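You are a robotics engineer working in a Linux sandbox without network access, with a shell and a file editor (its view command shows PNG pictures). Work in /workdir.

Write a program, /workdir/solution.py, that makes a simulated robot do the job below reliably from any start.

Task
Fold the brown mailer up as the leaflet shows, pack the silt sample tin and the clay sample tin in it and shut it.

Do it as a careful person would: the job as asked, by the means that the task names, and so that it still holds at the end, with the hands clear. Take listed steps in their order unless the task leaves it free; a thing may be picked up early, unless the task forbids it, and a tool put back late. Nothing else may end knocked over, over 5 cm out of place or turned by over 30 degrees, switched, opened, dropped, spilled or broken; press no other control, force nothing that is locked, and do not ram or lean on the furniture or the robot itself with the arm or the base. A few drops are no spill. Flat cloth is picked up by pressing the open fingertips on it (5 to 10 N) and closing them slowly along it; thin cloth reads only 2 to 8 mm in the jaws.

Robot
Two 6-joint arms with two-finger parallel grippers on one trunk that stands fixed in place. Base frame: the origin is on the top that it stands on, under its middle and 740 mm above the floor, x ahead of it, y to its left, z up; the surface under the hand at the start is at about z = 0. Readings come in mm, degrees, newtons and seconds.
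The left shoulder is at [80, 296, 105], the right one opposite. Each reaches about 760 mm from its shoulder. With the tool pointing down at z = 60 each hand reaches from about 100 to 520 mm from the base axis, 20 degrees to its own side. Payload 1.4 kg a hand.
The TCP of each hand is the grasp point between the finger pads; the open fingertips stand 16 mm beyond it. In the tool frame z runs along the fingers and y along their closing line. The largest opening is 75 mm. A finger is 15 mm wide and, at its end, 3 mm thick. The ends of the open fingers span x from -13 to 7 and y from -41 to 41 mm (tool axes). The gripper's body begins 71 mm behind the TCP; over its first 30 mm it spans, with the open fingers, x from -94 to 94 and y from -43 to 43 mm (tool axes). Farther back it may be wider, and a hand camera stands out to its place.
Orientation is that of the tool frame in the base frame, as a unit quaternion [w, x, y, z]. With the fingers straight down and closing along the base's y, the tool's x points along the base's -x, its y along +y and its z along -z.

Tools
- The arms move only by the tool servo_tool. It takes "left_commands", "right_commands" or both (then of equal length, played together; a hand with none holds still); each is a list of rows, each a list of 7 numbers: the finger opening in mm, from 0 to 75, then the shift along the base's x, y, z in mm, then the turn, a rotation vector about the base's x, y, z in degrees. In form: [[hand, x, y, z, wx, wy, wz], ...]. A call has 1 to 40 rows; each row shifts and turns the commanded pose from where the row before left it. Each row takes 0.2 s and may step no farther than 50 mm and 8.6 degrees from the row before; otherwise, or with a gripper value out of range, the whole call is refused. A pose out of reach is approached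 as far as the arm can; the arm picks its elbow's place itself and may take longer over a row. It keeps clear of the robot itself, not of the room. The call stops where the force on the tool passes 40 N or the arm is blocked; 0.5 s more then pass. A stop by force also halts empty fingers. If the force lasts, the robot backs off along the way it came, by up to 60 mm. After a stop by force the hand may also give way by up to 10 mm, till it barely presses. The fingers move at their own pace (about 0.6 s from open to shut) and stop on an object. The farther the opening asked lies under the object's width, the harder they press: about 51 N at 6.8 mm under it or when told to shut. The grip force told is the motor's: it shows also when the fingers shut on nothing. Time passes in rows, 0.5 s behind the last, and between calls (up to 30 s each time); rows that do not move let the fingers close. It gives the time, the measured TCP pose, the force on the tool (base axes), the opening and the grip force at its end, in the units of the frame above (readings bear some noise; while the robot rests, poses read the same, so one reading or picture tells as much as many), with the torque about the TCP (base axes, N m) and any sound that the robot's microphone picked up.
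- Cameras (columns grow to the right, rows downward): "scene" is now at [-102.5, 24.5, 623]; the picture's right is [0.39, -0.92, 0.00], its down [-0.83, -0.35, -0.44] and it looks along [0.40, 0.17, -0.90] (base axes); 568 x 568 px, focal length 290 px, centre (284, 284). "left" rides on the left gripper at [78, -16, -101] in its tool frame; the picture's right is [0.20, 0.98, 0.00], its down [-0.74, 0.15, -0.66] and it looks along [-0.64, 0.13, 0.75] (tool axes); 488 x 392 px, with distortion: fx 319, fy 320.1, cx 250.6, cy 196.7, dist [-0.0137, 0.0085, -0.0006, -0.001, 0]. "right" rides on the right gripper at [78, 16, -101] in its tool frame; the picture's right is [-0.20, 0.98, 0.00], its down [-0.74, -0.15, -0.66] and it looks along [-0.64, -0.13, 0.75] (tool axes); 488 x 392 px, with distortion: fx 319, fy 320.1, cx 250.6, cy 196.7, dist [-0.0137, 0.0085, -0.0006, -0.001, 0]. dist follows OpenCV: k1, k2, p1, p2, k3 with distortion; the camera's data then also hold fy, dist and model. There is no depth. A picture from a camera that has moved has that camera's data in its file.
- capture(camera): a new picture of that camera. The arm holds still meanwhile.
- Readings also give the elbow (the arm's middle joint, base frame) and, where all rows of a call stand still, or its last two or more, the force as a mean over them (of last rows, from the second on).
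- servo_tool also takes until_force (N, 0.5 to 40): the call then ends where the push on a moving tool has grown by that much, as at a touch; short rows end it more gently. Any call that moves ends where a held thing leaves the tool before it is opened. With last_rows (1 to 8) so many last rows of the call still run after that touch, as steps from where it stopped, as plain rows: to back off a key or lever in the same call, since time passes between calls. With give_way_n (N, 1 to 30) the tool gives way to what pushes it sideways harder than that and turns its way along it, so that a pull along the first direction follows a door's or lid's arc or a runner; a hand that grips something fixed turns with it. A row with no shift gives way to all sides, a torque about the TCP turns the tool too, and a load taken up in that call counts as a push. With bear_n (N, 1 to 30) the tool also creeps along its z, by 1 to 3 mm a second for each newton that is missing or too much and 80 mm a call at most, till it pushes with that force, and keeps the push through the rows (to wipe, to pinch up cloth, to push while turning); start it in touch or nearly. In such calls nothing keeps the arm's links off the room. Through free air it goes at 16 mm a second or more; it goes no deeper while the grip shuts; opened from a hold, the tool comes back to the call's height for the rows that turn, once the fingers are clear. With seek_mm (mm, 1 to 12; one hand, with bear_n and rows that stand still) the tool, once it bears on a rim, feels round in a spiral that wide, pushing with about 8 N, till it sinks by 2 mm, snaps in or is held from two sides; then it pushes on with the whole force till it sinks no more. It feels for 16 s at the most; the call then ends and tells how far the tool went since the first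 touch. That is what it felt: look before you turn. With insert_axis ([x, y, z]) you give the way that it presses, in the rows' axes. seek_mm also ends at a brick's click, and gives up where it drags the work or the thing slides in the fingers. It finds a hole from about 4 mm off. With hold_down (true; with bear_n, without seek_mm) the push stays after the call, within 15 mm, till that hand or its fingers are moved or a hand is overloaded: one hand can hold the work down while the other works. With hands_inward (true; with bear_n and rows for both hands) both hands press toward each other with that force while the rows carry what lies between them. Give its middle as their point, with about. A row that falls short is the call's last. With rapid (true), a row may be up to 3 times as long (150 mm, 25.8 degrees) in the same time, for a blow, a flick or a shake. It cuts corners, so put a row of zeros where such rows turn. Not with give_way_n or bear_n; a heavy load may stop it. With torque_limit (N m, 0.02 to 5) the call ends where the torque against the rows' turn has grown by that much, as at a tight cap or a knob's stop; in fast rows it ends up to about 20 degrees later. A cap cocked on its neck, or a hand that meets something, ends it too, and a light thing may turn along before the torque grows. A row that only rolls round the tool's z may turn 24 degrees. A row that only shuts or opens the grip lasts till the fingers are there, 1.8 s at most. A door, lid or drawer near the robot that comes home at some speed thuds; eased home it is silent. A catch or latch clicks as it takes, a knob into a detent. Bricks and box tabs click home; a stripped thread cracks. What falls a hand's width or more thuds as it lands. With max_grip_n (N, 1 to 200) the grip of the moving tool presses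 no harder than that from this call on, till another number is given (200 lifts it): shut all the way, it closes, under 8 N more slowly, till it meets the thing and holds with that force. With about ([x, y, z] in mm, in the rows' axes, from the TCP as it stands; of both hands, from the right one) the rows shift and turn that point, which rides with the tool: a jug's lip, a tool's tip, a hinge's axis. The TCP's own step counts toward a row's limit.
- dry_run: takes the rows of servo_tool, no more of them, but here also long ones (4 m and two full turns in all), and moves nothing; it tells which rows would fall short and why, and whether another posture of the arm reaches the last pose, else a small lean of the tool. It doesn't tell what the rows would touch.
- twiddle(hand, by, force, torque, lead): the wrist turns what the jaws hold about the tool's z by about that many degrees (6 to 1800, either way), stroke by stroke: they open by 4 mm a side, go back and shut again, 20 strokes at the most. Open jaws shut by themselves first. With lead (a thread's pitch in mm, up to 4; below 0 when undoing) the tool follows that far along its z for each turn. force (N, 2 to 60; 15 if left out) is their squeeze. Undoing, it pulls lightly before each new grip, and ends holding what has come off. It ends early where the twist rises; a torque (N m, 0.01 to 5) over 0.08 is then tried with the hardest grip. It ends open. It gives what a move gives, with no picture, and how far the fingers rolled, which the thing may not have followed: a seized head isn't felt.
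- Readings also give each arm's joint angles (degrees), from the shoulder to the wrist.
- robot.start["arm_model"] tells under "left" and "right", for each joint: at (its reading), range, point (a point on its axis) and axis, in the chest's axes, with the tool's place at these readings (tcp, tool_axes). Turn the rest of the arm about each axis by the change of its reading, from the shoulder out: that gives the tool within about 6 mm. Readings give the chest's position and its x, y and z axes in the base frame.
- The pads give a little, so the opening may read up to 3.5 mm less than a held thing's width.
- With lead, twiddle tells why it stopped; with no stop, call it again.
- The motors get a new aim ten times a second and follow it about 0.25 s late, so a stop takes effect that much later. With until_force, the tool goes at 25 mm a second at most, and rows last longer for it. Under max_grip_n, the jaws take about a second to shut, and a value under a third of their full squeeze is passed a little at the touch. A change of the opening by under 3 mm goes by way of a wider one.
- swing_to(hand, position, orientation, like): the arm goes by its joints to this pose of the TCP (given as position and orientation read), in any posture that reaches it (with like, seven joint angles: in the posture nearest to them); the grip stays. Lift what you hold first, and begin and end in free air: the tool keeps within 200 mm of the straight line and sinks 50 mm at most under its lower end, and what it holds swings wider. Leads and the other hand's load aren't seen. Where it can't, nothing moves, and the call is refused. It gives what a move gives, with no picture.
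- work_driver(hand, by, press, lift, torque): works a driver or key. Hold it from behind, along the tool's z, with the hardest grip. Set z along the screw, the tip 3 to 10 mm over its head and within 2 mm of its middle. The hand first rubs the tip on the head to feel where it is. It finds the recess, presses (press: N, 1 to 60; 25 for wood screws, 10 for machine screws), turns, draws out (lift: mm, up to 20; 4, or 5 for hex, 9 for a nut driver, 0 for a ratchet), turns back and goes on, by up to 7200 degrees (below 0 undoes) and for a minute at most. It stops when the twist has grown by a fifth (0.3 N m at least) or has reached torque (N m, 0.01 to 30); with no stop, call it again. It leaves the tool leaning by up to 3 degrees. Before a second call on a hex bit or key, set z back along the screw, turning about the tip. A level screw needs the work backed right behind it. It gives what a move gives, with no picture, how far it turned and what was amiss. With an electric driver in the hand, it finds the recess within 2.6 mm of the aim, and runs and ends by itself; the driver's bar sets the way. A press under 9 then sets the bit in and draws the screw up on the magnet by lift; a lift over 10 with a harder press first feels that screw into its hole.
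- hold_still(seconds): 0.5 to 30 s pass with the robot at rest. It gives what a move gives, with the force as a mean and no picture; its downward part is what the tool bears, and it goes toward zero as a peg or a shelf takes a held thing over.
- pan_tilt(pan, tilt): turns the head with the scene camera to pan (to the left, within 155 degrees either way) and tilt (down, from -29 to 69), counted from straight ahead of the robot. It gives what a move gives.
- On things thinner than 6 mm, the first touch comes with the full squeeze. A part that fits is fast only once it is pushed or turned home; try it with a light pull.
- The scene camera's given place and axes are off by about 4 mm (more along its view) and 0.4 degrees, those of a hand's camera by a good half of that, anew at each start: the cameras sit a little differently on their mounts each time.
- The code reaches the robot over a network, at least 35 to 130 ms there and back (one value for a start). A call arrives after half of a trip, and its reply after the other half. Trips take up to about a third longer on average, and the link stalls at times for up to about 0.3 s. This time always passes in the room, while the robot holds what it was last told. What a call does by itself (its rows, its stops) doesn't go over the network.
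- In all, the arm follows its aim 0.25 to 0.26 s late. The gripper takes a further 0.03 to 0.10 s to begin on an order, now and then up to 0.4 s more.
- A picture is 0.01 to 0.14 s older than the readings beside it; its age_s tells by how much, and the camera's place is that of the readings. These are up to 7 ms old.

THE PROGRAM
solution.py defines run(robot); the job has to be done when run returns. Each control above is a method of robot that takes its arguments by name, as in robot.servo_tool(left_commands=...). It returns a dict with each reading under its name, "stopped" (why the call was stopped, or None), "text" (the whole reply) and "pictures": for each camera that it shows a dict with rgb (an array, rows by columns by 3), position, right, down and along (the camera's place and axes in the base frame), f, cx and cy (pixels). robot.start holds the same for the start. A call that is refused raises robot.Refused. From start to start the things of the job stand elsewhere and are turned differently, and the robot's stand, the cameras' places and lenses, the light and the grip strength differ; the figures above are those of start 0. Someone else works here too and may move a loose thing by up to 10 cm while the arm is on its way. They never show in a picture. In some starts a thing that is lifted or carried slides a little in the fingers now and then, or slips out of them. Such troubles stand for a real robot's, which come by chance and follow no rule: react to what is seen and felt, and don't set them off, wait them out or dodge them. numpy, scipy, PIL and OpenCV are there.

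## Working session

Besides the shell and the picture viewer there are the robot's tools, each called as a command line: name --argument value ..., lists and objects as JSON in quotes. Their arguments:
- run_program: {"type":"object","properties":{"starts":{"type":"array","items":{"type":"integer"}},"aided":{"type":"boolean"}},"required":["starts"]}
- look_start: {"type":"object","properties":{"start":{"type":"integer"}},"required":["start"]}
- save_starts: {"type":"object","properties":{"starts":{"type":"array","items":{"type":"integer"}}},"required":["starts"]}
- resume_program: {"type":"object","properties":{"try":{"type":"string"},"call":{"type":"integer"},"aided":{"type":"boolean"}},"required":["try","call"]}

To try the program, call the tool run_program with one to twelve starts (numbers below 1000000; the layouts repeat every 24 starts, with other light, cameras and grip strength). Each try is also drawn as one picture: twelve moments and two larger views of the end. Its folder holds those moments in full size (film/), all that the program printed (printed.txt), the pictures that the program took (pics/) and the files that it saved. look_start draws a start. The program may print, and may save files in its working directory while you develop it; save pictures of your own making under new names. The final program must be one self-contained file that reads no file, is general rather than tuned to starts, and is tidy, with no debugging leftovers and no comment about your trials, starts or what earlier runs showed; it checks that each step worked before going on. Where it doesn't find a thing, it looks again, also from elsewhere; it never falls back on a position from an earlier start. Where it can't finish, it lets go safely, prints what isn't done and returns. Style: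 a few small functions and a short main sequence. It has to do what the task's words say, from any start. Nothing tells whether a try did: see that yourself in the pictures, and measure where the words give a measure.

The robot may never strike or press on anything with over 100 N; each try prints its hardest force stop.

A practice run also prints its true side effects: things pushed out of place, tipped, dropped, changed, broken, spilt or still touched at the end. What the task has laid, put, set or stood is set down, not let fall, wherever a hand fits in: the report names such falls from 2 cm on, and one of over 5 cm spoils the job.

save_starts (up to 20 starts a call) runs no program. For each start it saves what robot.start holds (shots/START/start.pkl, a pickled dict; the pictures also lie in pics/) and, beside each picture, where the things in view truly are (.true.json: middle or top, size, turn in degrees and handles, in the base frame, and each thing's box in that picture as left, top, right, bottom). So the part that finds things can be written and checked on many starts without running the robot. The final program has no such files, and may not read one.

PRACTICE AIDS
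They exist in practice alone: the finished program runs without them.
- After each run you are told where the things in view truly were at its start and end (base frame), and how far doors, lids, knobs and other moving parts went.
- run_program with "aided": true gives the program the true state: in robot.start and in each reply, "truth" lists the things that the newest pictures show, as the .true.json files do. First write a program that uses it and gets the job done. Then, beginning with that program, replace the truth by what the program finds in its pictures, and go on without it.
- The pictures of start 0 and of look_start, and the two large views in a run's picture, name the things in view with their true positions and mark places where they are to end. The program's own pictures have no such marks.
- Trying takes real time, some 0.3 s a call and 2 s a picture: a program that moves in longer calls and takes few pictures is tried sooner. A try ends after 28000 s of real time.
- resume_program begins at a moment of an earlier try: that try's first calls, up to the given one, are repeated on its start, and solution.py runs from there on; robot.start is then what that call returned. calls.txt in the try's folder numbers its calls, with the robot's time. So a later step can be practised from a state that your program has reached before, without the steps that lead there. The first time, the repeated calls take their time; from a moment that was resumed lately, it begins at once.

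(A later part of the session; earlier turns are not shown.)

```bash
cd /workdir; ls; wc -l src/*; ls dev; cat dev/build.py; cat dev/tail.py
```

```text
dev
pics
runs
shots
solution.py
src
start0
  205 src/a_geometry.py
  105 src/b_things.py
  260 src/c_vision.py
  213 src/d_rig.py
  200 src/e_room.py
  391 src/f_blank.py
  215 src/g_strokes.py
  303 src/h_steps.py
 1892 total
__pycache__
at.py
body.py
build.py
cal.py
cam.py
card.py
coll.pkl
coll.py
design.py
e1.py
ed.py
errfit.py
exp.py
flat.py
hist.py
jumps.py
kin.py
lands.pkl
lay24.py
leaf24.pkl
lib.py
mock.py
mock2.py
mont.py
off.py
probe_extra.py
pushfit.py
pushsim.py
s1.py
s2.py
s3.py
s4.py
s5.py
s6.py
s7.py
s8.py
s9.py
scan.py
short.py
states.py
t1.py
t2.py
t3.py
t4.py
t5.py
t6.py
t7.py
t8.py
t9.py
tail.py
th18.pkl
tinset.py
topmap.py
view.py
import glob,sys,types
def source(upto='z'): return ''.join(open(f).read() for f in sorted(glob.glob('/workdir/src/?_*.py')) if f.split('/')[-1][0]<=upto)
def load(upto='z'):
    open('/tmp/prog.py','w').write(source(upto)); sys.path.insert(0,'/tmp'); import prog; return prog
def dev(opt='{}',extra=''):
    head="import os\nfor _v in ('OMP_NUM_THREADS','OPENBLAS_NUM_THREADS'): os.environ[_v]='1'\n"
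    return head+source()+'\n'+extra+f'\n_OPT = {opt}\n'+open('/workdir/dev/tail.py').read()
if __name__=='__main__':
    # build.py final | build.py "dict(stop=5)" [extra file]
    a=sys.argv[1] if len(sys.argv)>1 else '{}'
    open('/workdir/solution.py','w').write(source() if a=='final' else dev(a,open(sys.argv[2]).read() if len(sys.argv)>2 else ''))


# ================================================================ development only
import pickle as _pk, time as _time, traceback as _tb, os as _os, sys as _sys
np.set_printoptions(precision=1, suppress=True, linewidth=220)
_NAMES = {'front wall': 'front', 'back wall': 'back', 'lid': 'lid', 'tuck flap': 'flap'}
for _h in SIDE:
    _NAMES.update({f'{_h} front ear': f'{_h} front ear', f'{_h} back ear': f'{_h} back ear', f'{_h} lid wing': f'{_h} wing',
                   f'{_h} outer wall': f'{_h} wall', f'{_h} wall top': f'{_h} rim', f'{_h} inner wall': f'{_h} lining'})
_SHORT = {n: (n[0] + ''.join(w[:1] if i < len(n.split()) - 2 else w[:2] for i, w in enumerate(n.split()[1:])) if ' ' in n else n) for n in _NAMES.values()}


class _D:
    n = 0; log = []; truth = {}; job = None; lines = []; states = {}; pics = 0


def _say(*a):
    _D.lines.append(' '.join(str(x) for x in (_D.n, *a)))


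def _angles():
    t = _D.truth
    o = [f"{_SHORT[v]}={t[k]['now']:.0f}" for k, v in _NAMES.items() if k in t and abs(t[k]['now']) > 1.5]
    m = t.get('brown mailer')
    return ' '.join(o) + (f" @{m['centre'][0]:.0f},{m['centre'][1]:.0f},{m['yaw']:.0f}" + (f" tilt{m['tilt']}" if m['tilt'] > 1 else '') if m else '')


def _where():
    return '<'.join(f.name for f in _tb.extract_stack()[::-1] if f.name[0] not in '_<' and f.name not in ('call', 'play', 'follow', 'run'))[:70]


def _note(name, r):
    t = r.get('truth', [])
    for x in t.get('things', []) if isinstance(t, dict) else t:
        _D.truth[x['name'].replace('brown mailer ', '')] = x
    j = _D.job
    _D.log.append(dict(n=_D.n, name=name, where=_where(), known=dict(_D.truth), stopped=r.get('stopped'),
                       cams={c: {a: b for a, b in p.items() if a != 'rgb'} for c, p in r.get('pictures', {}).items()},
                       state={k: v for k, v in j.rig.reading.items() if k[:4] in ('left', 'righ', 'cloc')},
                       sent={h: (f.p, f.R) for h, f in j.rig.sent.items()}, errors=dict(j.rig.errors),
                       mailer=j.mailer and dict(j.mailer.state), leaflet=j.leaflet and (j.leaflet.p, j.leaflet.R), tins=list(j.tins)))
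    odd = [l[:170] for l in r.get('text', '').split('\n') if l and name in ('servo_tool', 'swing_to', 'hold_still') and not l.startswith(('left_', 'right_', 'clock', 'chest', 'head', 'left joints allow', 'right joints allow', 'stops so far'))]
    if odd: _say('   !', _where(), odd)


_call = Rig.call
def _dcall(self, name, **kw):
    r = _call(self, name, **kw); _D.n += 1; _note(name, r); return r
Rig.call = _dcall


def _wrap(owner, name, after):
    f = getattr(owner, name) if isinstance(owner, type) else owner[name]
    def _g(*a, **k):
        r = f(*a, **k); after(r, *a, **k); return r
    setattr(owner, name, _g) if isinstance(owner, type) else owner.__setitem__(name, _g)


def _loc(h):
    j = _D.job; f = j.mailer.frame
    return f"{h[0]} {f.into(j.rig.here(h).tip)} F{j.rig.force(h) @ f.R} g{j.rig.opening(h)}"


def _looked(share, job, **k):
    m, t = job.mailer, _D.truth.get('brown mailer')
    e = f"err {vec(m['x'] - t['centre'][0], m['y'] - t['centre'][1], wrap(m['yaw'] - t['yaw']))}" if t else f"{vec(m['x'], m['y'], m['yaw'])}"
    _say('  look', f'{share:.2f}', e, f"back {m['back']:.0f}" if m['back'] else '', {n: m[n] for n in k if n != 'back'} or '', _where()[:40])
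_wrap(Job, 'look', _looked)
_wrap(Job, 'stroke', lambda r, job, h, *a: _say(' stroke', _where()[:30], _loc(h), _angles()))
_wrap(Rig, 'land', lambda r, rig, h, w: _say('  land', h[0], r))
_wrap(Rig, 'first_blocked', lambda r, rig, h, rows: r is None or _say('  blocked', h, r, 'goal', posture(h, rows[-1][0].p, rows[-1][0].R), _where()[:50]))
_wrap(Job, 'route', lambda r, job, h, goal, *a: r is not None or _say('  no route', h, job.rig.q(h), 'goal', goal, _where()[:50]))
_wrap(Rig, 'pin', lambda r, rig, h, w: _say('  pin', _loc(h)))
_wrap(globals(), 'push_blank', lambda r, job, p: _say(' push', r, p, PUSH_PATH[p, 0, :2], f'len {norm(PUSH_PATH[p, -1] - PUSH_PATH[p, 1]):.0f} turn {PUSH_TURN[p, -1]:.0f}', _angles()))
_wrap(globals(), 'find_tins', lambda r, pic: _say('  tins', *r, 'true', [_D.truth.get(c + ' sample tin', {}).get('centre') for c in ('silt', 'clay')], _where()[:30]))
_wrap(globals(), 'pick_up', lambda r, job, h, w: _say(' pick_up', h, w[-1].tip, r, job.rig.opening(h)))
_wrap(globals(), 'calibrate', lambda r, s, l, t: _say(' calibrate', len(s), 'touch', [(h[0], round(true_tool(h, f, r[0][h]).out(TIP)[2] - z)) for h, f, z in t], *[(h, r[0][h]) for h in r[0]]))
if _OPT.get('trace'):
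    _follow = Rig.follow
    def _dfollow(self, hand, ways, **k):
        if len(ways) < 4 or k or not _OPT['trace'](_D.job, _where()): return _follow(self, hand, ways, **k)
        for w in ways:
            _follow(self, hand, [w]); _say('    way', _D.job.mailer.frame.into(w.tip), _loc(hand), _angles())
        return True
    Rig.follow = _dfollow


def _dump(job):
    r = job.rig
    return dict(n=_D.n, truth=dict(_D.truth), errors=r.errors, sent={h: (f.p, f.R) for h, f in r.sent.items()}, gap=dict(r.gap), astray=set(r.astray),
                lenses={h: (p.K, p.clear.shape) for h, p in r.lenses.items()}, mounts={h: (f.p, f.R) for h, f in r.mounts.items()},
                mailer=job.mailer and dict(job.mailer.state), leaflet=job.leaflet and (job.leaflet.p, job.leaflet.R), table=None if job.table is None else job.table.astype(np.int16),
                tins=list(job.tins), reading={k: v for k, v in r.reading.items() if k[:4] in ('left', 'righ', 'cloc')},
                sightings=[(s.camera, s.picture.K, (s.camera_read.p, s.camera_read.R), s.tool_read and (s.tool_read.p, s.tool_read.R), vars(s.edges), s.lie) for s in job.sightings],
                lies=[dict(m.state) for m in job.lies], touches=[(h, f.p, f.R, z) for h, f, z in r.touches], more={k: v for k, v in vars(job).items() if isinstance(v, (int, float, tuple))})


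def _lens(K, shape=(392, 488)):
    p = object.__new__(Picture); p.K = K; p.clear = np.ones(shape, np.float32); return p


def _restore(robot, d):
    job = object.__new__(Job); r = job.rig = object.__new__(Rig)
    r.robot, r.reading, r.errors, r.gap, r.astray, r.clicks = robot, d['reading'], d['errors'], d['gap'], d['astray'], 0
    r.sent = {h: Frame(*f) for h, f in d['sent'].items()}; r.mounts = {h: Frame(*f) for h, f in d['mounts'].items()}
    r.lenses = {h: _lens(*v) for h, v in d['lenses'].items()}
    job.mailer = d['mailer'] and Mailer(d['mailer']); job.leaflet = d['leaflet'] and Frame(*d['leaflet']); job.table, job.tins = d['table'], list(d['tins'].values() if isinstance(d['tins'], dict) else d['tins'])
    job.sightings = [Sighting(c, _lens(K), Frame(*a), b and Frame(*b), Edges(**e), l) for c, K, a, b, e, l in d['sightings']]
    r.touches = [(h, Frame(p, R), z) for h, p, R, z in d.get('touches', [])]; job.barred = []
    job.lies = [Mailer(m) for m in d['lies']]; job.random = np.random.default_rng(1); vars(job).update(d['more'])
    _D.n, _D.truth = d['n'], d['truth']
    return job


def run(robot):
    first = 0
    if _OPT.get('resume'):
        import glob as _glob
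        found = [(abs(d['reading']['clock'] - robot.start['clock']) / 100 + sum(norm(np.subtract(d['reading'][h + '_position'], robot.start[h + '_position'])) for h in SIDE), k, f, d)
                 for name in _OPT['resume'].split() for f in _glob.glob(f'/workdir/runs/{name}*/states.pkl') for k, d in _pk.load(open(f, 'rb')).items()]
        off, first, f, d = min(found, key=lambda f: f[0]); print('resumed', f.split('/')[-2], first, round(off, 2)); job = _restore(robot, d)
    else:
        job = Job(robot)
    _D.job = job; _note('start', robot.start); steps = _OPT.get('steps', lambda s: s)(list(STEPS))
    try:
        for number, (name, step, *arguments) in list(enumerate(steps))[first:_OPT.get('stop')]:
            _D.states[number] = _dump(job); t0 = _time.process_time()
            _say(f'== {number} {name}')
            def _logged(*a):
                try: step(*a)
                except (Trouble, robot.Refused) as e:
                    where = [f'{f.name}:{f.lineno}' for f in _tb.extract_tb(e.__traceback__)][1:]
                    _say('TROUBLE', repr(e), where, _angles()); print('trouble', number, _D.n, repr(e)[:120], [w for w in where if w[0] != '_'][:3], _angles()); raise
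            persist(job, _logged, *arguments, **({'tries': _OPT['tries']} if 'tries' in _OPT else {}))
            _say(f"== done {number} clock {job.rig.reading['clock']:.0f} cpu {_time.process_time() - t0:.0f}", _angles())
        _D.states[number + 1] = _dump(job); print('ALL OK', job.rig.reading['clock'], _angles())
    except Exception as e:
        where = [f'{f.name}:{f.lineno}' for f in _tb.extract_tb(e.__traceback__)][1:]
        _say('FAILED', repr(e), where); print('FAILED', number, repr(e)[:200], where, _angles())
        if not _OPT.get('mock'): job.rig.call('capture', camera='scene')
    finally:
        open('trace.txt', 'w').write('\n'.join(_D.lines) + '\n'); _pk.dump(_D.log, open('log.pkl', 'wb')); _pk.dump(_D.states, open('states.pkl', 'wb'))
```

```bash
cd /workdir; cat src/a_geometry.py src/b_things.py
```

```text
"""Folds the brown mailer as its leaflet shows, packs the two sample tins in it and shuts it.

Units are mm, degrees and newtons. The mailer's own frame has its origin under the middle of the base panel, u towards
the right side wall, v towards the lid and z up. Strokes are written in that frame for the right hand and are
mirrored for the left.
"""
import re
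from contextlib import suppress
from dataclasses import dataclass, replace

import cv2
import numpy as np
from scipy.ndimage import distance_transform_edt, map_coordinates
from scipy.optimize import least_squares
from scipy.sparse.csgraph import dijkstra
from scipy.spatial.transform import Rotation

X, Y, Z = np.eye(3)
SIDE = {'left': 1, 'right': -1}
OTHER = {'left': 'right', 'right': 'left'}


class Trouble(Exception):
    """A step did not work."""


class NoWay(Trouble):
    """A hand cannot work at a place, and has touched nothing."""


# ---------------------------------------------------------------- geometry

def vec(*values):
    return np.array(values, float)


def norm(v):
    return np.linalg.norm(v, axis=-1)


def heading(degrees):
    a = np.radians(degrees)
    return np.stack([np.cos(a), np.sin(a), 0 * a], -1)


def bearing(v):
    return np.degrees(np.arctan2(v[..., 1], v[..., 0]))


def wrap(degrees):
    return (degrees + 180) % 360 - 180


def rot(axis, degrees):
    a, k = np.radians(degrees)[..., None, None], np.cross(np.eye(3), axis)
    return np.eye(3) + np.sin(a) * k + (1 - np.cos(a)) * (k @ k)


def from_rotvec(degrees):
    return Rotation.from_rotvec(degrees, degrees=True).as_matrix()


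def to_rotvec(R):
    return Rotation.from_matrix(R).as_rotvec(degrees=True)


def apply(R, v):
    return (R @ v[..., None])[..., 0]


def aim(azimuth, lean, roll):
    """Tool axes with the wrist leaning towards the azimuth; the camera is at azimuth + roll."""
    return rot(Z, azimuth) @ rot(Y, lean) @ rot(Z, roll) @ np.diag([1., -1, -1])


@dataclass
class Frame:
    p: np.ndarray
    R: np.ndarray

    def out(self, points):
        return points @ self.R.T + self.p

    def into(self, points):
        return (points - self.p) @ self.R

    def __matmul__(self, inner):
        return Frame(self.out(inner.p), self.R @ inner.R)

    def inverse(self):
        return Frame(-self.p @ self.R, self.R.T)


def nudged(values):
    """The frame of a shift and a rotation vector."""
    return Frame(values[:3], from_rotvec(values[3:6]))


# ---------------------------------------------------------------- the arms' shape

LINKS = np.array([(20, 0, 41), (0, 0, 264), (-60, 0, 245), (0, 0, 73.5), (0, 0, 0), (44.2, 0, 166.5)])
LIMITS = np.array([(-148, -88, 28, -88, 2, -118), (173, 118, 175, 88, 178, 118)], float)
STIFFNESS = vec(250, 330, 330, 17, 17, 9)  # of the joints, N m per radian
MASSES = ((1, (0, 0, 132), 1.4), (2, (-30, 0, 122), 1.0), (3, (0, 0, 37), .45), (5, (0, 0, 20), .4),
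          (5, (10, 0, 90), .7))
TIP = vec(1, 0, 14.2)  # between the fingertips, from the TCP

# Balls that cover the robot: link (6: from the TCP), middle as on the left arm, radius.
BALLS = np.array(
    [(0, 0, 0, 0, 45), (0, 12, 0, 38, 54)] + [(1, 0, 0, z, 38) for z in (50, 100, 150, 200)] + [(1, 0, 0, 264, 50)]
    + [(2, -50, 0, 10, 42)] + [(2, -60, 0, z, 33) for z in (60, 110, 160, 205)]
    + [(3, 0, 0, 0, 47), (3, -20, 0, 36, 37), (3, -66, 0, 72, 46), (4, 0, 0, -8, 32), (4, 0, 0, 30, 30)]
    + [(6, -44, 0, -102, 30)] + [(6, x, y, -72, 17) for x in (-80, -45, -10) for y in (-28, 0, 28)]
    + [(6, 85, -17, -109, 19), (6, 55, -13, -108, 11), (6, 30, -10, -108, 11), (6, 5, -8, -108, 11)], float)
FINGER_BALLS = np.array([(1, 1, 11, 6), (-3, 2, 1, 9), (-3, 4, -14, 10), (-19, 4, -13, 9), (-5, 7, -33, 12),
                         (-28, 7, -31, 12), (-7, 11, -51, 14), (-42, 11, -49, 14)], float)
BALL_LINK = np.r_[BALLS[:, 0], [6] * 2 * len(FINGER_BALLS)].astype(int)
BALL_RADIUS = np.r_[BALLS[:, 4], FINGER_BALLS[:, 3], FINGER_BALLS[:, 3]]
STAND = np.array([(-9, 0, 28, 56), (-14, 0, 84, 41)] + [(8 - z * .27, 0, z, 27) for z in range(125, 600, 35)]
                 + [(58, y, 12, 60) for y in (-370, -230, 230, 370)], float)


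def arm_base(hand):
    return vec(60, 300 * SIDE[hand], 0)


def chain(hand, q):
    """Places of the six joints and the TCP, the links' axes and the joints' axes, for any array of postures."""
    s, q = SIDE[hand], np.asarray(q, float) - [0, 0, 0, 0, 90, 0]
    local = np.array([-s * Z, Y, Y, Y, -s * X, -s * Z])
    R = [rot(local[0], q[..., 0])]
    for j in range(1, 6):
        R.append(R[-1] @ rot(local[j], q[..., j]))
    R = np.stack(R, -3)
    steps = apply(R, LINKS)
    points = arm_base(hand) + 64 * Z + np.cumsum(np.insert(steps, 0, 0, axis=-2), -2)
    return points, R, apply(R, local)


def tool_frame(hand, q):
    points, R, _ = chain(hand, q)
    return Frame(points[..., 6, :], R[..., 5, :, :])


def posture(hand, p, R):
    """Joint angles that put the TCP at p with axes R."""
    s, upper, fore = SIDE[hand], norm(LINKS[1]), norm(LINKS[2])
    wrist = p - R @ LINKS[5] - arm_base(hand)
    yaw = bearing(wrist)
    R = rot(Z, -yaw) @ R
    bend = np.degrees(np.arcsin(np.clip(-R[..., 1, 2], -1, 1)))
    pitch = (np.degrees(np.arctan2(R[..., 0, 2], R[..., 2, 2])) + 45) % 360 - 45
    roll = bearing((rot(X, -bend) @ rot(Y, -pitch) @ R)[..., 0])
    r = norm(wrist[..., :2]) - 20 - 73.5 * np.sin(np.radians(pitch))
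    z = wrist[..., 2] - 105 - 73.5 * np.cos(np.radians(pitch))
    stretch = (r * r + z * z - upper ** 2 - fore ** 2) / (2 * upper * fore)
    knee = np.arccos(np.clip(stretch, -1, 1))
    shoulder = np.degrees(np.arctan2(r, z) - np.arctan2(fore * np.sin(knee), upper + fore * np.cos(knee)))
    elbow = np.degrees(knee + np.arctan2(60, 245))
    return np.stack([-s * yaw, shoulder, elbow, pitch - shoulder - elbow, 90 - s * bend, -s * roll], -1)


def spare(q):
    """How many degrees the joints keep from their limits, and from bringing the wrist over the arm's base."""
    out = np.sin(np.radians(np.cumsum(q[..., 1:4], -1) - [0, 13.8, 0])) @ [264, 252, 73.5] + 20
    return np.minimum(np.minimum(q - LIMITS[0], LIMITS[1] - q).min(-1), (out - 45) / 4)


def ball_centres(hand, q, gap):
    points, R, _ = chain(hand, q)
    finger = FINGER_BALLS[:, :3] + Y * gap / 2
    local = np.r_[BALLS[:, 1:4], finger, finger * [1, -1, 1]] * [1, SIDE[hand], 1]
    return points[..., BALL_LINK, :] + apply(R[..., np.minimum(BALL_LINK, 5), :, :], local)


def weight_torques(hand, q):
    points, R, axes = chain(hand, q)
    torques = np.zeros(np.shape(q))
    for link, middle, mass in MASSES:
        lever = (points[..., link, :] + R[..., link, :, :] @ middle)[..., None, :] - points[..., :6, :]
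        torques += (np.cross(lever, -Z * mass * 9.81e-3) * axes).sum(-1) * (np.arange(6) <= link)
    return torques


# An arm's errors: joint offsets (6), sag per N m (4), shift and tilt of its base (5), its camera's mount (6).
ARM_ERROR_MEAN = np.r_[[0] * 6, .1, .1, .6, .6, [0] * 11]
ARM_ERROR_SPREAD = np.r_[[3] * 6, .1, .1, .3, .5, 8, 8, 8, 1, 1, 2, 2, 2, .3, .3, .3]
ARM_HEIGHT_ERROR = np.eye(21)[12]
HEAD_ERROR_SPREAD = vec(3, 3, 5, .4, .4, .4)


def joint_errors(hand, q, errors):
    return errors[:6] + np.r_[0, errors[6:10], 0] * weight_torques(hand, q)


def stand_error(hand, errors):
    return nudged(np.r_[arm_base(hand) + errors[10:13], errors[13:15], 0]) @ Frame(-arm_base(hand), np.eye(3))


def true_tool(hand, reading, errors):
    """Where the tool truly is when it reads so."""
    q = posture(hand, reading.p, reading.R)
    return stand_error(hand, errors) @ tool_frame(hand, q + joint_errors(hand, q, errors))


# ---------------------------------------------------------------- the things' shapes

CARD = 3
TIN_RADIUS, TIN_HEIGHT = 23.5, 23
LEAFLET_LEAN = 26.8
SHEET = Frame(vec(0, 0, 0), rot(X, 90 - LEAFLET_LEAN))  # the printed face, from the middle of its foot


def cut_out():
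    """The panels: parent, a point of the crease, the bearing from the crease outwards, outline."""
    def box(u0, u1, v0, v1):
        return [(u0, v0), (u1, v0), (u1, v1), (u0, v1)]
    flap = [(72, 213.6), (72, 236), (69, 250), (62, 258), (52, 262)]
    ear = [(85, 56), (130, 56), (133, 60), (133, 90), (109, 105), (85, 106.5)]
    wing = [(77, 109.5), (85, 112), (95, 119), (108, 134), (120, 152), (120, 186), (77, 205)]
    panels = {'base': (None, (0, 0), 0, box(-88.3, 88.3, -54, 54)),
              'front': ('base', (0, -54), -90, box(-85, 85, -108.5, -54)),
              'back': ('base', (0, 54), 90, box(-85, 85, 54, 108.9)),
              'lid': ('back', (0, 108.9), 90, box(-77, 77, 108.9, 213.6)),
              'flap': ('lid', (0, 213.6), 90, flap + [(-u, v) for u, v in flap[::-1]])}
    for hand, s in SIDE.items():
        for name, parent, u, outline in (
                ('front ear', 'front', 85, np.multiply(ear, [1, -1])), ('back ear', 'back', 85, ear),
                ('wing', 'lid', 77, wing), ('wall', 'base', 88.3, box(88.3, 143.3, -54.3, 54.3)),
                ('rim', f'{hand} wall', 143.3, box(143.3, 150.2, -50.5, 50.5)),
                ('lining', f'{hand} rim', 150.2, [(150.2, -50.5), (202, -48), (202, 48), (150.2, 50.5)])):
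            panels[f'{hand} {name}'] = (parent, (-s * u, 0), 90 + 90 * s, np.multiply(outline, [-s, 1]))
    return {name: (parent, vec(*crease, CARD / 2), np.cross(heading(out), Z), np.insert(vec(*outline), 2, 0, axis=1))
            for name, (parent, crease, out, outline) in panels.items()}


PANELS = cut_out()


def edge_samples(step=4):
    """Points along all the panels' edges, the edges' directions there, and the panels' numbers."""
    rows = []
    for number, (*_, outline) in enumerate(PANELS.values()):
        for a, b in zip(outline, np.roll(outline, -1, 0)):
            n = round(norm(b - a) / step)
            rows += [(*(a + (b - a) * (k + .5) / n), *((b - a) / norm(b - a)), number) for k in range(n)]
    rows = np.array(rows)
    return rows[:, :3], rows[:, 3:6], rows[:, 6].astype(int)


EDGE_POINT, EDGE_ALONG, EDGE_PANEL = edge_samples()


def pose_misses(poses, goal):
    return np.stack([poses[..., 0] - goal[0], poses[..., 1] - goal[1], wrap(poses[..., 2] - goal[2])], -1)


class Mailer:
    """The mailer in one state: x, y, z, pitch, roll, yaw and each panel's angle at its crease; 0 if left out."""

    def __init__(self, state):
        self.state = state
        self.frame = Frame(vec(self['x'], self['y'], self['z']),
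                           rot(Z, self['yaw']) @ rot(X, self['pitch']) @ rot(Y, self['roll']))
        self.pose, self.panels = vec(self['x'], self['y'], self['yaw']), {}
        for name, (parent, crease, axis, _) in PANELS.items():
            R = rot(axis, self[name])
            self.panels[name] = self.panels.get(parent, self.frame) @ Frame(crease - R @ crease, R)

    def __getitem__(self, name):
        return self.state.get(name, 0.)

    def but(self, changes):
        return Mailer({**self.state, **changes})

    def at(self, pose):
        return self.but(dict(zip(('x', 'y', 'yaw'), pose)))

    def misses(self, pose):
        return pose_misses(self.pose, pose)

    def is_near(self, pose, slack):
        return (np.abs(self.misses(pose)) < slack).all()

    def place(self, points, panels):
        """Where points of the flat blank are now."""
        frames = self.panels.values()
        return apply(np.array([f.R for f in frames])[panels], points) + np.array([f.p for f in frames])[panels]

    def solids(self):
        """The corners of each panel's two faces."""
        return [self.panels[name].out(np.array([outline, outline + Z * CARD])) for name, (*_, outline) in PANELS.items()]

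    def distance(self, points):
        return np.min([box_distance(self.panels[name].into(points), outline.min(0), outline.max(0) + Z * CARD)
                       for name, (*_, outline) in PANELS.items()], 0)


def box_distance(points, low, high):
    return norm(points - np.clip(points, low, high))


def leaflet_distance(leaflet, points):
    """From the wedge that holds the sheet and its prop."""
    local = leaflet.into(points)
    beyond = np.stack([np.abs(local[..., 0]) - 210, local[..., 1] - 193, local[..., 2] - 265,
                       SHEET.into(local)[..., 2]], -1)
    return np.where(beyond.max(-1) > 0, norm(np.maximum(beyond, 0)), beyond.max(-1))
```

```bash
cd /workdir; cat src/d_rig.py src/e_room.py
```

```text
# ---------------------------------------------------------------- the robot

@dataclass
class Way:
    """A waypoint: the place between the fingertips, the tool's axes, the opening, the force to push with,
    the length of the steps that lead there and the seconds to stay."""
    tip: np.ndarray
    axes: np.ndarray
    gap: float = 0
    push: tuple = (0, 0, 0)
    step: float = 6
    stay: float = 0

    def placed(self, frame):
        return replace(self, tip=frame.out(self.tip), axes=frame.R @ self.axes, push=frame.R @ self.push)

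    def moved(self, shift, **changes):
        return replace(self, tip=self.tip + shift, **changes)

    def of(self, hand):
        """The right hand's waypoint, mirrored if it is for the left."""
        if hand == 'right':
            return self
        flip = np.diag([-1., 1, 1])
        return replace(self, tip=flip @ self.tip, axes=flip @ self.axes * [1, -1, 1], push=flip @ self.push)


def between(start, end, gap, step):
    """Rows (frame, opening) that lead straight from one frame to another."""
    turn = to_rotvec(end.R @ start.R.T)
    count = max(1, int(np.ceil(max(norm(end.p - start.p) / step, norm(turn) / 7))))
    return [(Frame(start.p + (end.p - start.p) * k, from_rotvec(turn * k) @ start.R), gap)
            for k in np.arange(1, count + 1) / count]


def steps_from(last, rows):
    """Rows (frame, opening) as the shifts and turns that the robot takes."""
    frames = [last] + [frame for frame, _ in rows]
    return [np.r_[gap, b.p - a.p, to_rotvec(b.R @ a.R.T)].tolist() for a, (b, gap) in zip(frames, rows)]


def joint_rows(hand, postures, gap):
    """Rows that lead by the joints from the first of these postures through the others."""
    rows = []
    for start, end in zip(postures, postures[1:]):
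        for count in range(1, 200):
            tool = tool_frame(hand, np.linspace(start, end, count + 1))
            turns = to_rotvec(tool.R[1:] @ tool.R[:-1].transpose(0, 2, 1))
            if norm(np.diff(tool.p, axis=0)).max() < 38 and norm(turns).max() < 8.2:
                break
        rows += rows[-1:] + [(Frame(p, R), gap) for p, R in zip(tool.p[1:], tool.R[1:])]
    return rows


class Rig:
    """The robot as it truly stands and moves. Postures are joint angles as they are commanded and read."""

    def __init__(self, robot):
        self.robot, self.reading = robot, robot.start
        self.errors = {'left': ARM_ERROR_MEAN, 'right': ARM_ERROR_MEAN, 'scene': np.zeros(6)}
        self.sent = {hand: self.read(hand) for hand in SIDE}
        self.gap = dict.fromkeys(SIDE, 75.)
        self.lenses = {hand: Picture(robot.start['pictures'][hand]) for hand in SIDE}
        self.mounts = {hand: self.read(hand).inverse() @ self.lenses[hand].camera for hand in SIDE}
        self.astray = set(SIDE)  # hands whose command is known only from a reading
        self.touches = []  # hand, its reading and the true height of its fingertips
        self.clicks = 0

    def call(self, name, **arguments):
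        reply = getattr(self.robot, name)(**arguments)
        if 'clock' in reply:
            self.reading = reply
        self.clicks += reply['text'].count('click')
        return reply

    def read(self, hand):
        return Frame(vec(*self.reading[f'{hand}_position']),
                     Rotation.from_quat(np.roll(self.reading[f'{hand}_orientation'], -1)).as_matrix())

    def opening(self, hand):
        return self.reading[f'{hand}_finger_gap']

    def q(self, hand):
        return posture(hand, self.sent[hand].p, self.sent[hand].R)

    def here(self, hand):
        """The waypoint at which the hand truly is."""
        tool = true_tool(hand, self.read(hand), self.errors[hand])
        return Way(tool.out(TIP), tool.R, self.gap[hand])

    def centres(self, hand, q, gap):
        errors = self.errors[hand]
        return stand_error(hand, errors).out(ball_centres(hand, q + joint_errors(hand, q, errors), gap))

    def posture_for(self, hand, tip, axes):
        stand = stand_error(hand, self.errors[hand])
        q = true = posture(hand, stand.into(tip - axes @ TIP), stand.R.T @ axes)
        for _ in range(2):
            q = true - joint_errors(hand, q, self.errors[hand])
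        return q

    def command(self, hand, way):
        """The frame to send, which lies beyond the waypoint by as much as the joints give under the push."""
        q = self.posture_for(hand, way.tip, way.axes)
        if spare(q) < -2:
            raise Trouble(f'the {hand} hand cannot reach there')
        points, R, axes = chain(hand, q)
        torques = np.cross(axes, points[6] + R[5] @ TIP - points[:6]) @ way.push / 1000
        return tool_frame(hand, q + np.degrees(torques / STIFFNESS))

    def force(self, hand):
        """What the fingertips push with."""
        return -vec(*self.reading[f'{hand}_wrist_force'])

    def play(self, rows, **options):
        """Sends rows (frame, opening) by hand; a hand with fewer stays at its last. False if a touch ended them."""
        while any(rows.values()):
            count = min(40, max(map(len, rows.values())))
            meant = {hand: (rows.get(hand, []) + (rows.get(hand) or [(self.sent[hand], self.gap[hand])])[-1:] * count)
                     for hand in SIDE}
            commands = {f'{hand}_commands': steps_from(self.sent[hand], meant[hand][:count]) for hand in rows}
            for hand in rows:
                self.sent[hand], self.gap[hand] = meant[hand][count - 1]
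            reply = self.call('servo_tool', **commands, **options)
            stop = reply['stopped']
            if not stop and 'as far as the arm can' not in reply['text']:
                rows = {hand: part[count:] for hand, part in rows.items() if part[count:]}
                continue
            for hand in SIDE if stop else rows:
                self.sent[hand] = self.read(hand)
                self.astray.add(hand)
            if stop and 'held thing' in stop:
                done = int(re.search(r'row (\d+)', stop)[1])
                rows = {hand: between(self.sent[hand], *meant[hand][done - 1], 10) + rows.get(hand, [])[done:]
                        for hand in SIDE}
            elif stop and options:
                return False
            else:
                raise Trouble(stop or 'an arm fell short')
        return True

    def follow(self, hand, ways, **options):
        rows, last = [], self.sent[hand]
        for way in ways:
            frame = self.command(hand, way)
            rows += between(last, frame, way.gap, way.step)
            last = frame
            if way.stay < 2:
                rows += rows[-1:] * round(way.stay / .2)
            else:
                self.play({hand: rows})
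                self.call('hold_still', seconds=way.stay)
                rows = []
        return self.play({hand: rows}, **options)

    def first_blocked(self, hand, rows):
        """The posture of the first row that the robot says it would not get to; None if it gets to all."""
        rows = rows[::-(len(rows) // 40 + 1)][::-1]
        text = self.call('dry_run', **{f'{hand}_commands': steps_from(self.sent[hand], rows)})['text']
        for row in re.findall(r'\(row (\d+)', text):
            frame, _ = rows[int(row) - 1]
            return posture(hand, frame.p, frame.R)

    def realign(self, hand):
        """In free air: makes the command known again."""
        if hand in self.astray:
            frame = self.sent[hand]
            self.call('swing_to', hand=hand, position=frame.p.tolist(), like=self.reading[f'{hand}_joint angles'],
                      orientation=np.roll(Rotation.from_matrix(frame.R).as_quat(), 1).tolist())
            self.astray.remove(hand)

    def land(self, hand, way):
        """Feels for the surface at the waypoint and learns from its height. Gives the shift that takes the waypoint onto it."""
        way = replace(way, push=(0, 0, 0))
        above = way.moved(Z * 17, step=15)
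        self.follow(hand, [above])
        drift = (above.tip - self.here(hand).tip) * [.7, .7, 0]
        along, idle = way.axes[:, 2], self.force(hand)
        for height in (11, 6, 1.5, -3, -6, -9, -12):
            self.follow(hand, [way.moved(drift + (Z if height > 0 else -along) * height, step=3)])
            push = (self.force(hand) - idle) @ along
            if push > (7 if height > 0 else 4):
                surface = way.tip[2] - .05 * push
                high = self.here(hand).tip[2] - surface
                self.touches.append((hand, self.read(hand), surface))
                self.errors[hand] = self.errors[hand] - high / 2 * ARM_HEIGHT_ERROR
                return drift + Z * high / 2
            if height > 5:
                idle = self.force(hand)
        self.follow(hand, [way.moved(Z * 45, step=15)])
        raise NoWay('no surface is felt under the fingertips')

    def pin(self, hand, way):
        """Presses the fingertips on the card with the waypoint's force."""
        way = way.moved(self.land(hand, way))
        for _ in range(5):
            self.follow(hand, [way])
            missing = self.force(hand)[2] - way.push[2]
            if missing < 3:
                return
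            way = replace(way, tip=np.r_[self.here(hand).tip[:2], way.tip[2] - missing / 4])

    def picture(self, camera, leaflet=None, data=None):
        """A picture with the camera's true frame, and the frame that was read."""
        picture = Picture(data or self.call('capture', camera=camera)['pictures'][camera])
        read = picture.camera
        picture.camera = true_camera(camera, read, camera in SIDE and self.read(camera), self.errors)
        arms = [np.c_[self.centres(hand, posture(hand, self.read(hand).p, self.read(hand).R), self.opening(hand)),
                      BALL_RADIUS * 1.1 + 4] for hand in SIDE]
        picture.hide(np.concatenate([*arms, STAND]), leaflet)
        return picture, read


# ---------------------------------------------------------------- moving about

# Room to keep from the arm's own body, the other arm, the mailer, the table, the leaflet and the tins.
ROOM_IN_TRANSIT = vec(24, 18, 15, 20, 25, 15)
ROOM_AT_WORK = vec(6, 8, 3, 5, 12, 8)
PARK, READY = vec(12, -15, 95, 72, 90, 0), vec(20, -28, 112, 70, 90, 0)
IS_FINGER = np.arange(len(BALL_LINK)) >= len(BALLS)
FAR = 999.


def ball_gaps(centres, others, radii):
    squares = (centres ** 2).sum(-1)[..., None] + (others ** 2).sum(-1)[..., None, :]
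    return (np.sqrt(np.maximum(squares - 2 * centres @ np.swapaxes(others, -1, -2), 0)) - radii).min(-1)


def body_gaps(centres):
    inner = BALL_LINK <= 1
    own = np.where(BALL_LINK >= 3, ball_gaps(centres, centres[..., inner, :], BALL_RADIUS[inner]), FAR)
    return np.minimum(own, ball_gaps(centres, STAND[:, :3], STAND[:, 3]))


def cheapest_path(nodes, intrusion, tests):
    """From the first posture to the second; legs are tested as they come into question. Also its worst intrusion."""
    lengths = (np.abs(nodes[:, None] - nodes) * [8, 8, 6, 4, 4, 3]).max(2)
    costs, tested = lengths + 60, np.full(lengths.shape, np.nan)
    while True:
        spent = np.isfinite(tested).sum() > tests
        before, path = dijkstra(costs + spent * 1e6 * np.isnan(tested), indices=0, return_predecessors=True)[1], [1]
        while path[0]:
            path.insert(0, before[path[0]])
        untested = [(a, b) for a, b in zip(path, path[1:]) if np.isnan(tested[a, b])]
        if not untested:
            return tested[path[:-1], path[1:]].max(), nodes[path]
        for a, b in untested:
            tested[a, b] = intrusion(np.linspace(nodes[a], nodes[b], int(lengths[a, b] / 16) + 3)).max()
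            costs[a, b] += 150 * tested[a, b]


class Job:
    """What is known of the things on the table, and the motions that keep clear of them."""

    def __init__(self, robot):
        self.rig = Rig(robot)
        self.mailer = self.leaflet = self.table = None
        self.tins = []
        self.sightings, self.lies, self.barred = [], [], []
        self.random = np.random.default_rng(0)

    def gaps(self, hand, q, opening, alone=False):
        """The centres of the arm's balls, and how far each ball is from each kind of obstacle.

        Alone, the other arm counts as parked and the mailer as flat."""
        other = OTHER[hand], PARK if alone else self.rig.q(OTHER[hand]), self.rig.gap[OTHER[hand]]
        read, true = ball_centres(hand, q, opening), self.rig.centres(hand, q, opening)
        gaps = np.full((*true.shape[:-1], 6), FAR)
        gaps[..., 0] = np.minimum(body_gaps(read), body_gaps(true) + 5)
        gaps[..., 1] = np.minimum(ball_gaps(read, ball_centres(*other), BALL_RADIUS),
                                  ball_gaps(true, self.rig.centres(*other), BALL_RADIUS) + 5)
        gaps[..., 3] = true[..., 2]
        if self.leaflet:
            gaps[..., 4] = leaflet_distance(self.leaflet, true)
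        if self.tins:
            gaps[..., 5] = ball_gaps(true, np.array(self.tins) + Z * 8, TIN_RADIUS + 2)
        if self.mailer and not alone:
            gaps[..., 2] = self.mailer.distance(true)
        gaps[..., BALL_LINK == 0, :] = FAR
        return true, gaps - BALL_RADIUS[:, None]

    def ease(self, hand, tips, axes, opening=0, alone=False):
        """How much room the arm has to spare at these places; the fingers may touch what they work on."""
        q = self.rig.posture_for(hand, tips, axes)
        ease = 3 * spare(q) - 6
        reached = ease > 0
        if reached.any():
            gaps = self.gaps(hand, q[reached], opening, alone)[1] - ROOM_AT_WORK
            gaps[:, IS_FINGER[:, None] & (np.arange(6) > 1) & (np.arange(6) != 4)] = FAR
            ease[reached] = np.minimum(ease[reached], gaps.min((1, 2)))
        return ease

    def best_of(self, options, alone=False):
        """Of options (hand, cost, equally many waypoints), the hand and waypoints with most room; None if none fits."""
        scored = []
        for hand in {option[0] for option in options}:
            own = [option for option in options if option[0] == hand]
            tips, axes = (np.array([[getattr(way, part) for way in ways] for *_, ways in own]) for part in ('tip', 'axes'))
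            ease = self.ease(hand, tips, axes, own[0][2][0].gap, alone).min(1)
            scored += [(min(room, 25) - cost, hand, ways) for room, (_, cost, ways) in zip(ease, own) if room > 0]
        return max(scored, key=lambda s: s[0])[1:] if scored else None

    def vias(self, hand, start, goal, count):
        """Postures through which the arm might get round things."""
        vias = []
        for q in (start, goal):
            tool = tool_frame(hand, q)
            vias += [posture(hand, tool.p + shift, tool.R) for shift in (Z * 45, Z * 100, tool.R[:, 2] * -60)]
            vias += [np.r_[READY[:4], q[4:]]]
        for along in (0, .5, 1):
            q = start + along * (goal - start)
            vias += [q + (READY - q) * [0, back, back, back, 0, 0] for back in (.3, .6, 1)]
        q = start + self.random.uniform(-.5, 1.5, (count, 1)).clip(0, 1) * (goal - start)
        far = self.random.random((count, 1)) ** 2
        q += (READY - q) * far * self.random.random((count, 6))
        vias = np.r_[vias, q + self.random.normal(size=(count, 6)) * [18, 12, 12, 20, 20, 30] * (.3 + far)]
        limit = np.maximum(np.abs(tool_frame(hand, np.array([start, goal])).p).max(0) + 20, (400, 400, 380))
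        return vias[(spare(vias) > 4) & (np.abs(tool_frame(hand, vias).p) < limit).all(1)]

    def route(self, hand, goal, opening, blocked):
        """The postures of a short way to the goal that keeps clear of everything, and of the blocked postures."""
        start = self.rig.q(hand)
        end_centres, end_gaps = self.gaps(hand, np.array([start, goal]), opening)

        def intrusion(q):
            centres, gaps = self.gaps(hand, q, opening)
            away = norm(centres[:, None] - end_centres)[..., None]
            wanted = np.minimum(ROOM_IN_TRANSIT, (end_gaps - 1.5 + .15 * away).min(1))
            return np.max([(wanted - gaps).max((1, 2)), 5 * (min(4, spare(start), spare(goal)) - spare(q)),
                           *(16 - np.abs(q - other).max(1) for other in blocked)], 0).clip(0)
        found = []
        for count in (50, 120, 250):
            vias = self.vias(hand, start, goal, count)
            found.append(cheapest_path(np.r_[[start, goal], vias[intrusion(vias) < 3]], intrusion, 3 * count))
            if found[-1][0] < 3:
                break
        worst, path = min(found, key=lambda f: f[0])
        return path if worst < 12 else None

    def travel(self, hand, goal, gap=None):
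        gap = self.rig.gap[hand] if gap is None else gap
        blocked = []
        while spare(goal) > -2 and len(blocked) < 4:
            path = self.route(hand, goal, max(gap, self.rig.opening(hand)), blocked)
            if path is None:
                break
            rows = joint_rows(hand, path, gap)
            blocked.append(self.rig.first_blocked(hand, rows))
            if blocked[-1] is None:
                return self.rig.play({hand: rows})
        raise NoWay(f'no free way is found for the {hand} arm')

    def reach(self, hand, way):
        self.travel(hand, self.rig.posture_for(hand, way.tip, way.axes), way.gap)

    def park(self, *hands):
        for hand in hands:
            places = np.array([PARK, READY, READY + [-15, -12, 10, 0, 0, 0]])
            room = np.minimum(self.gaps(hand, places, 75)[1].min((1, 2)), 40)
            goal = places[room.argmax()]
            if np.abs(goal - self.rig.q(hand)).max() > 1:
                self.travel(hand, goal)
            self.rig.realign(hand)

    def picture(self, camera):
        return self.rig.picture(camera, self.leaflet)[0]

    def look(self, **angles):
        """Finds where the mailer is now, and which of the given angles each named panel is at."""
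        picture = self.picture('scene')

        def fitted(mailer):
            for name, tried in angles.items():
                mailer = search_angle(picture, mailer, name, tried)
            free = {'x': 10, 'y': 10, 'yaw': 5, **({'back': 4} if mailer['back'] > 10 else {})}
            return fit_outline(picture, mailer, free, (6, 4, 3, 2))
        mailer, _, share = fitted(self.mailer)
        if share < .7:
            other, _, other_share = fitted(search_pose(picture, self.mailer, 150, range(-40, 41, 5)))
            if other_share > share + .15 and agreement(picture, other)[0] > agreement(picture, mailer)[0]:
                mailer, share = other, other_share
        if share < .5:
            raise Trouble('the mailer is not made out')
        self.mailer = mailer if 'back' in angles else mailer.but({'back': self.mailer['back']})
        return share

    def placed(self, hand, ways):
        """The right hand's waypoints in the mailer's frame, made this hand's in the base frame."""
        return [way.of(hand).placed(self.mailer.frame) for way in ways]

    def approach(self, hand, way):
        """Reaches a waypoint in the mailer's frame, and goes after the mailer if it is then seen elsewhere."""
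        for _ in range(4):
            aimed, = self.placed(hand, [way])
            self.reach(hand, aimed)
            self.look()
            if norm(self.placed(hand, [way])[0].tip - aimed.tip) < 6:
                return
        raise Trouble('the mailer is not seen to stay in one place')

    def stroke(self, hand, ways, shift=0):
        self.rig.follow(hand, [way.moved(shift) for way in self.placed(hand, ways)])

    def lift(self, hand, height=45):
        here = self.rig.here(hand)
        self.rig.follow(hand, [here.moved(Z * 5, step=15), here.moved(Z * height, step=25)])

    def let_go(self, hand, gap=40):
        here = self.rig.here(hand)
        self.rig.follow(hand, [replace(here, step=15), replace(here, gap=gap, stay=.4),
                               here.moved(Z * 40 - here.axes[:, 2] * 30, gap=gap, step=15)])
```

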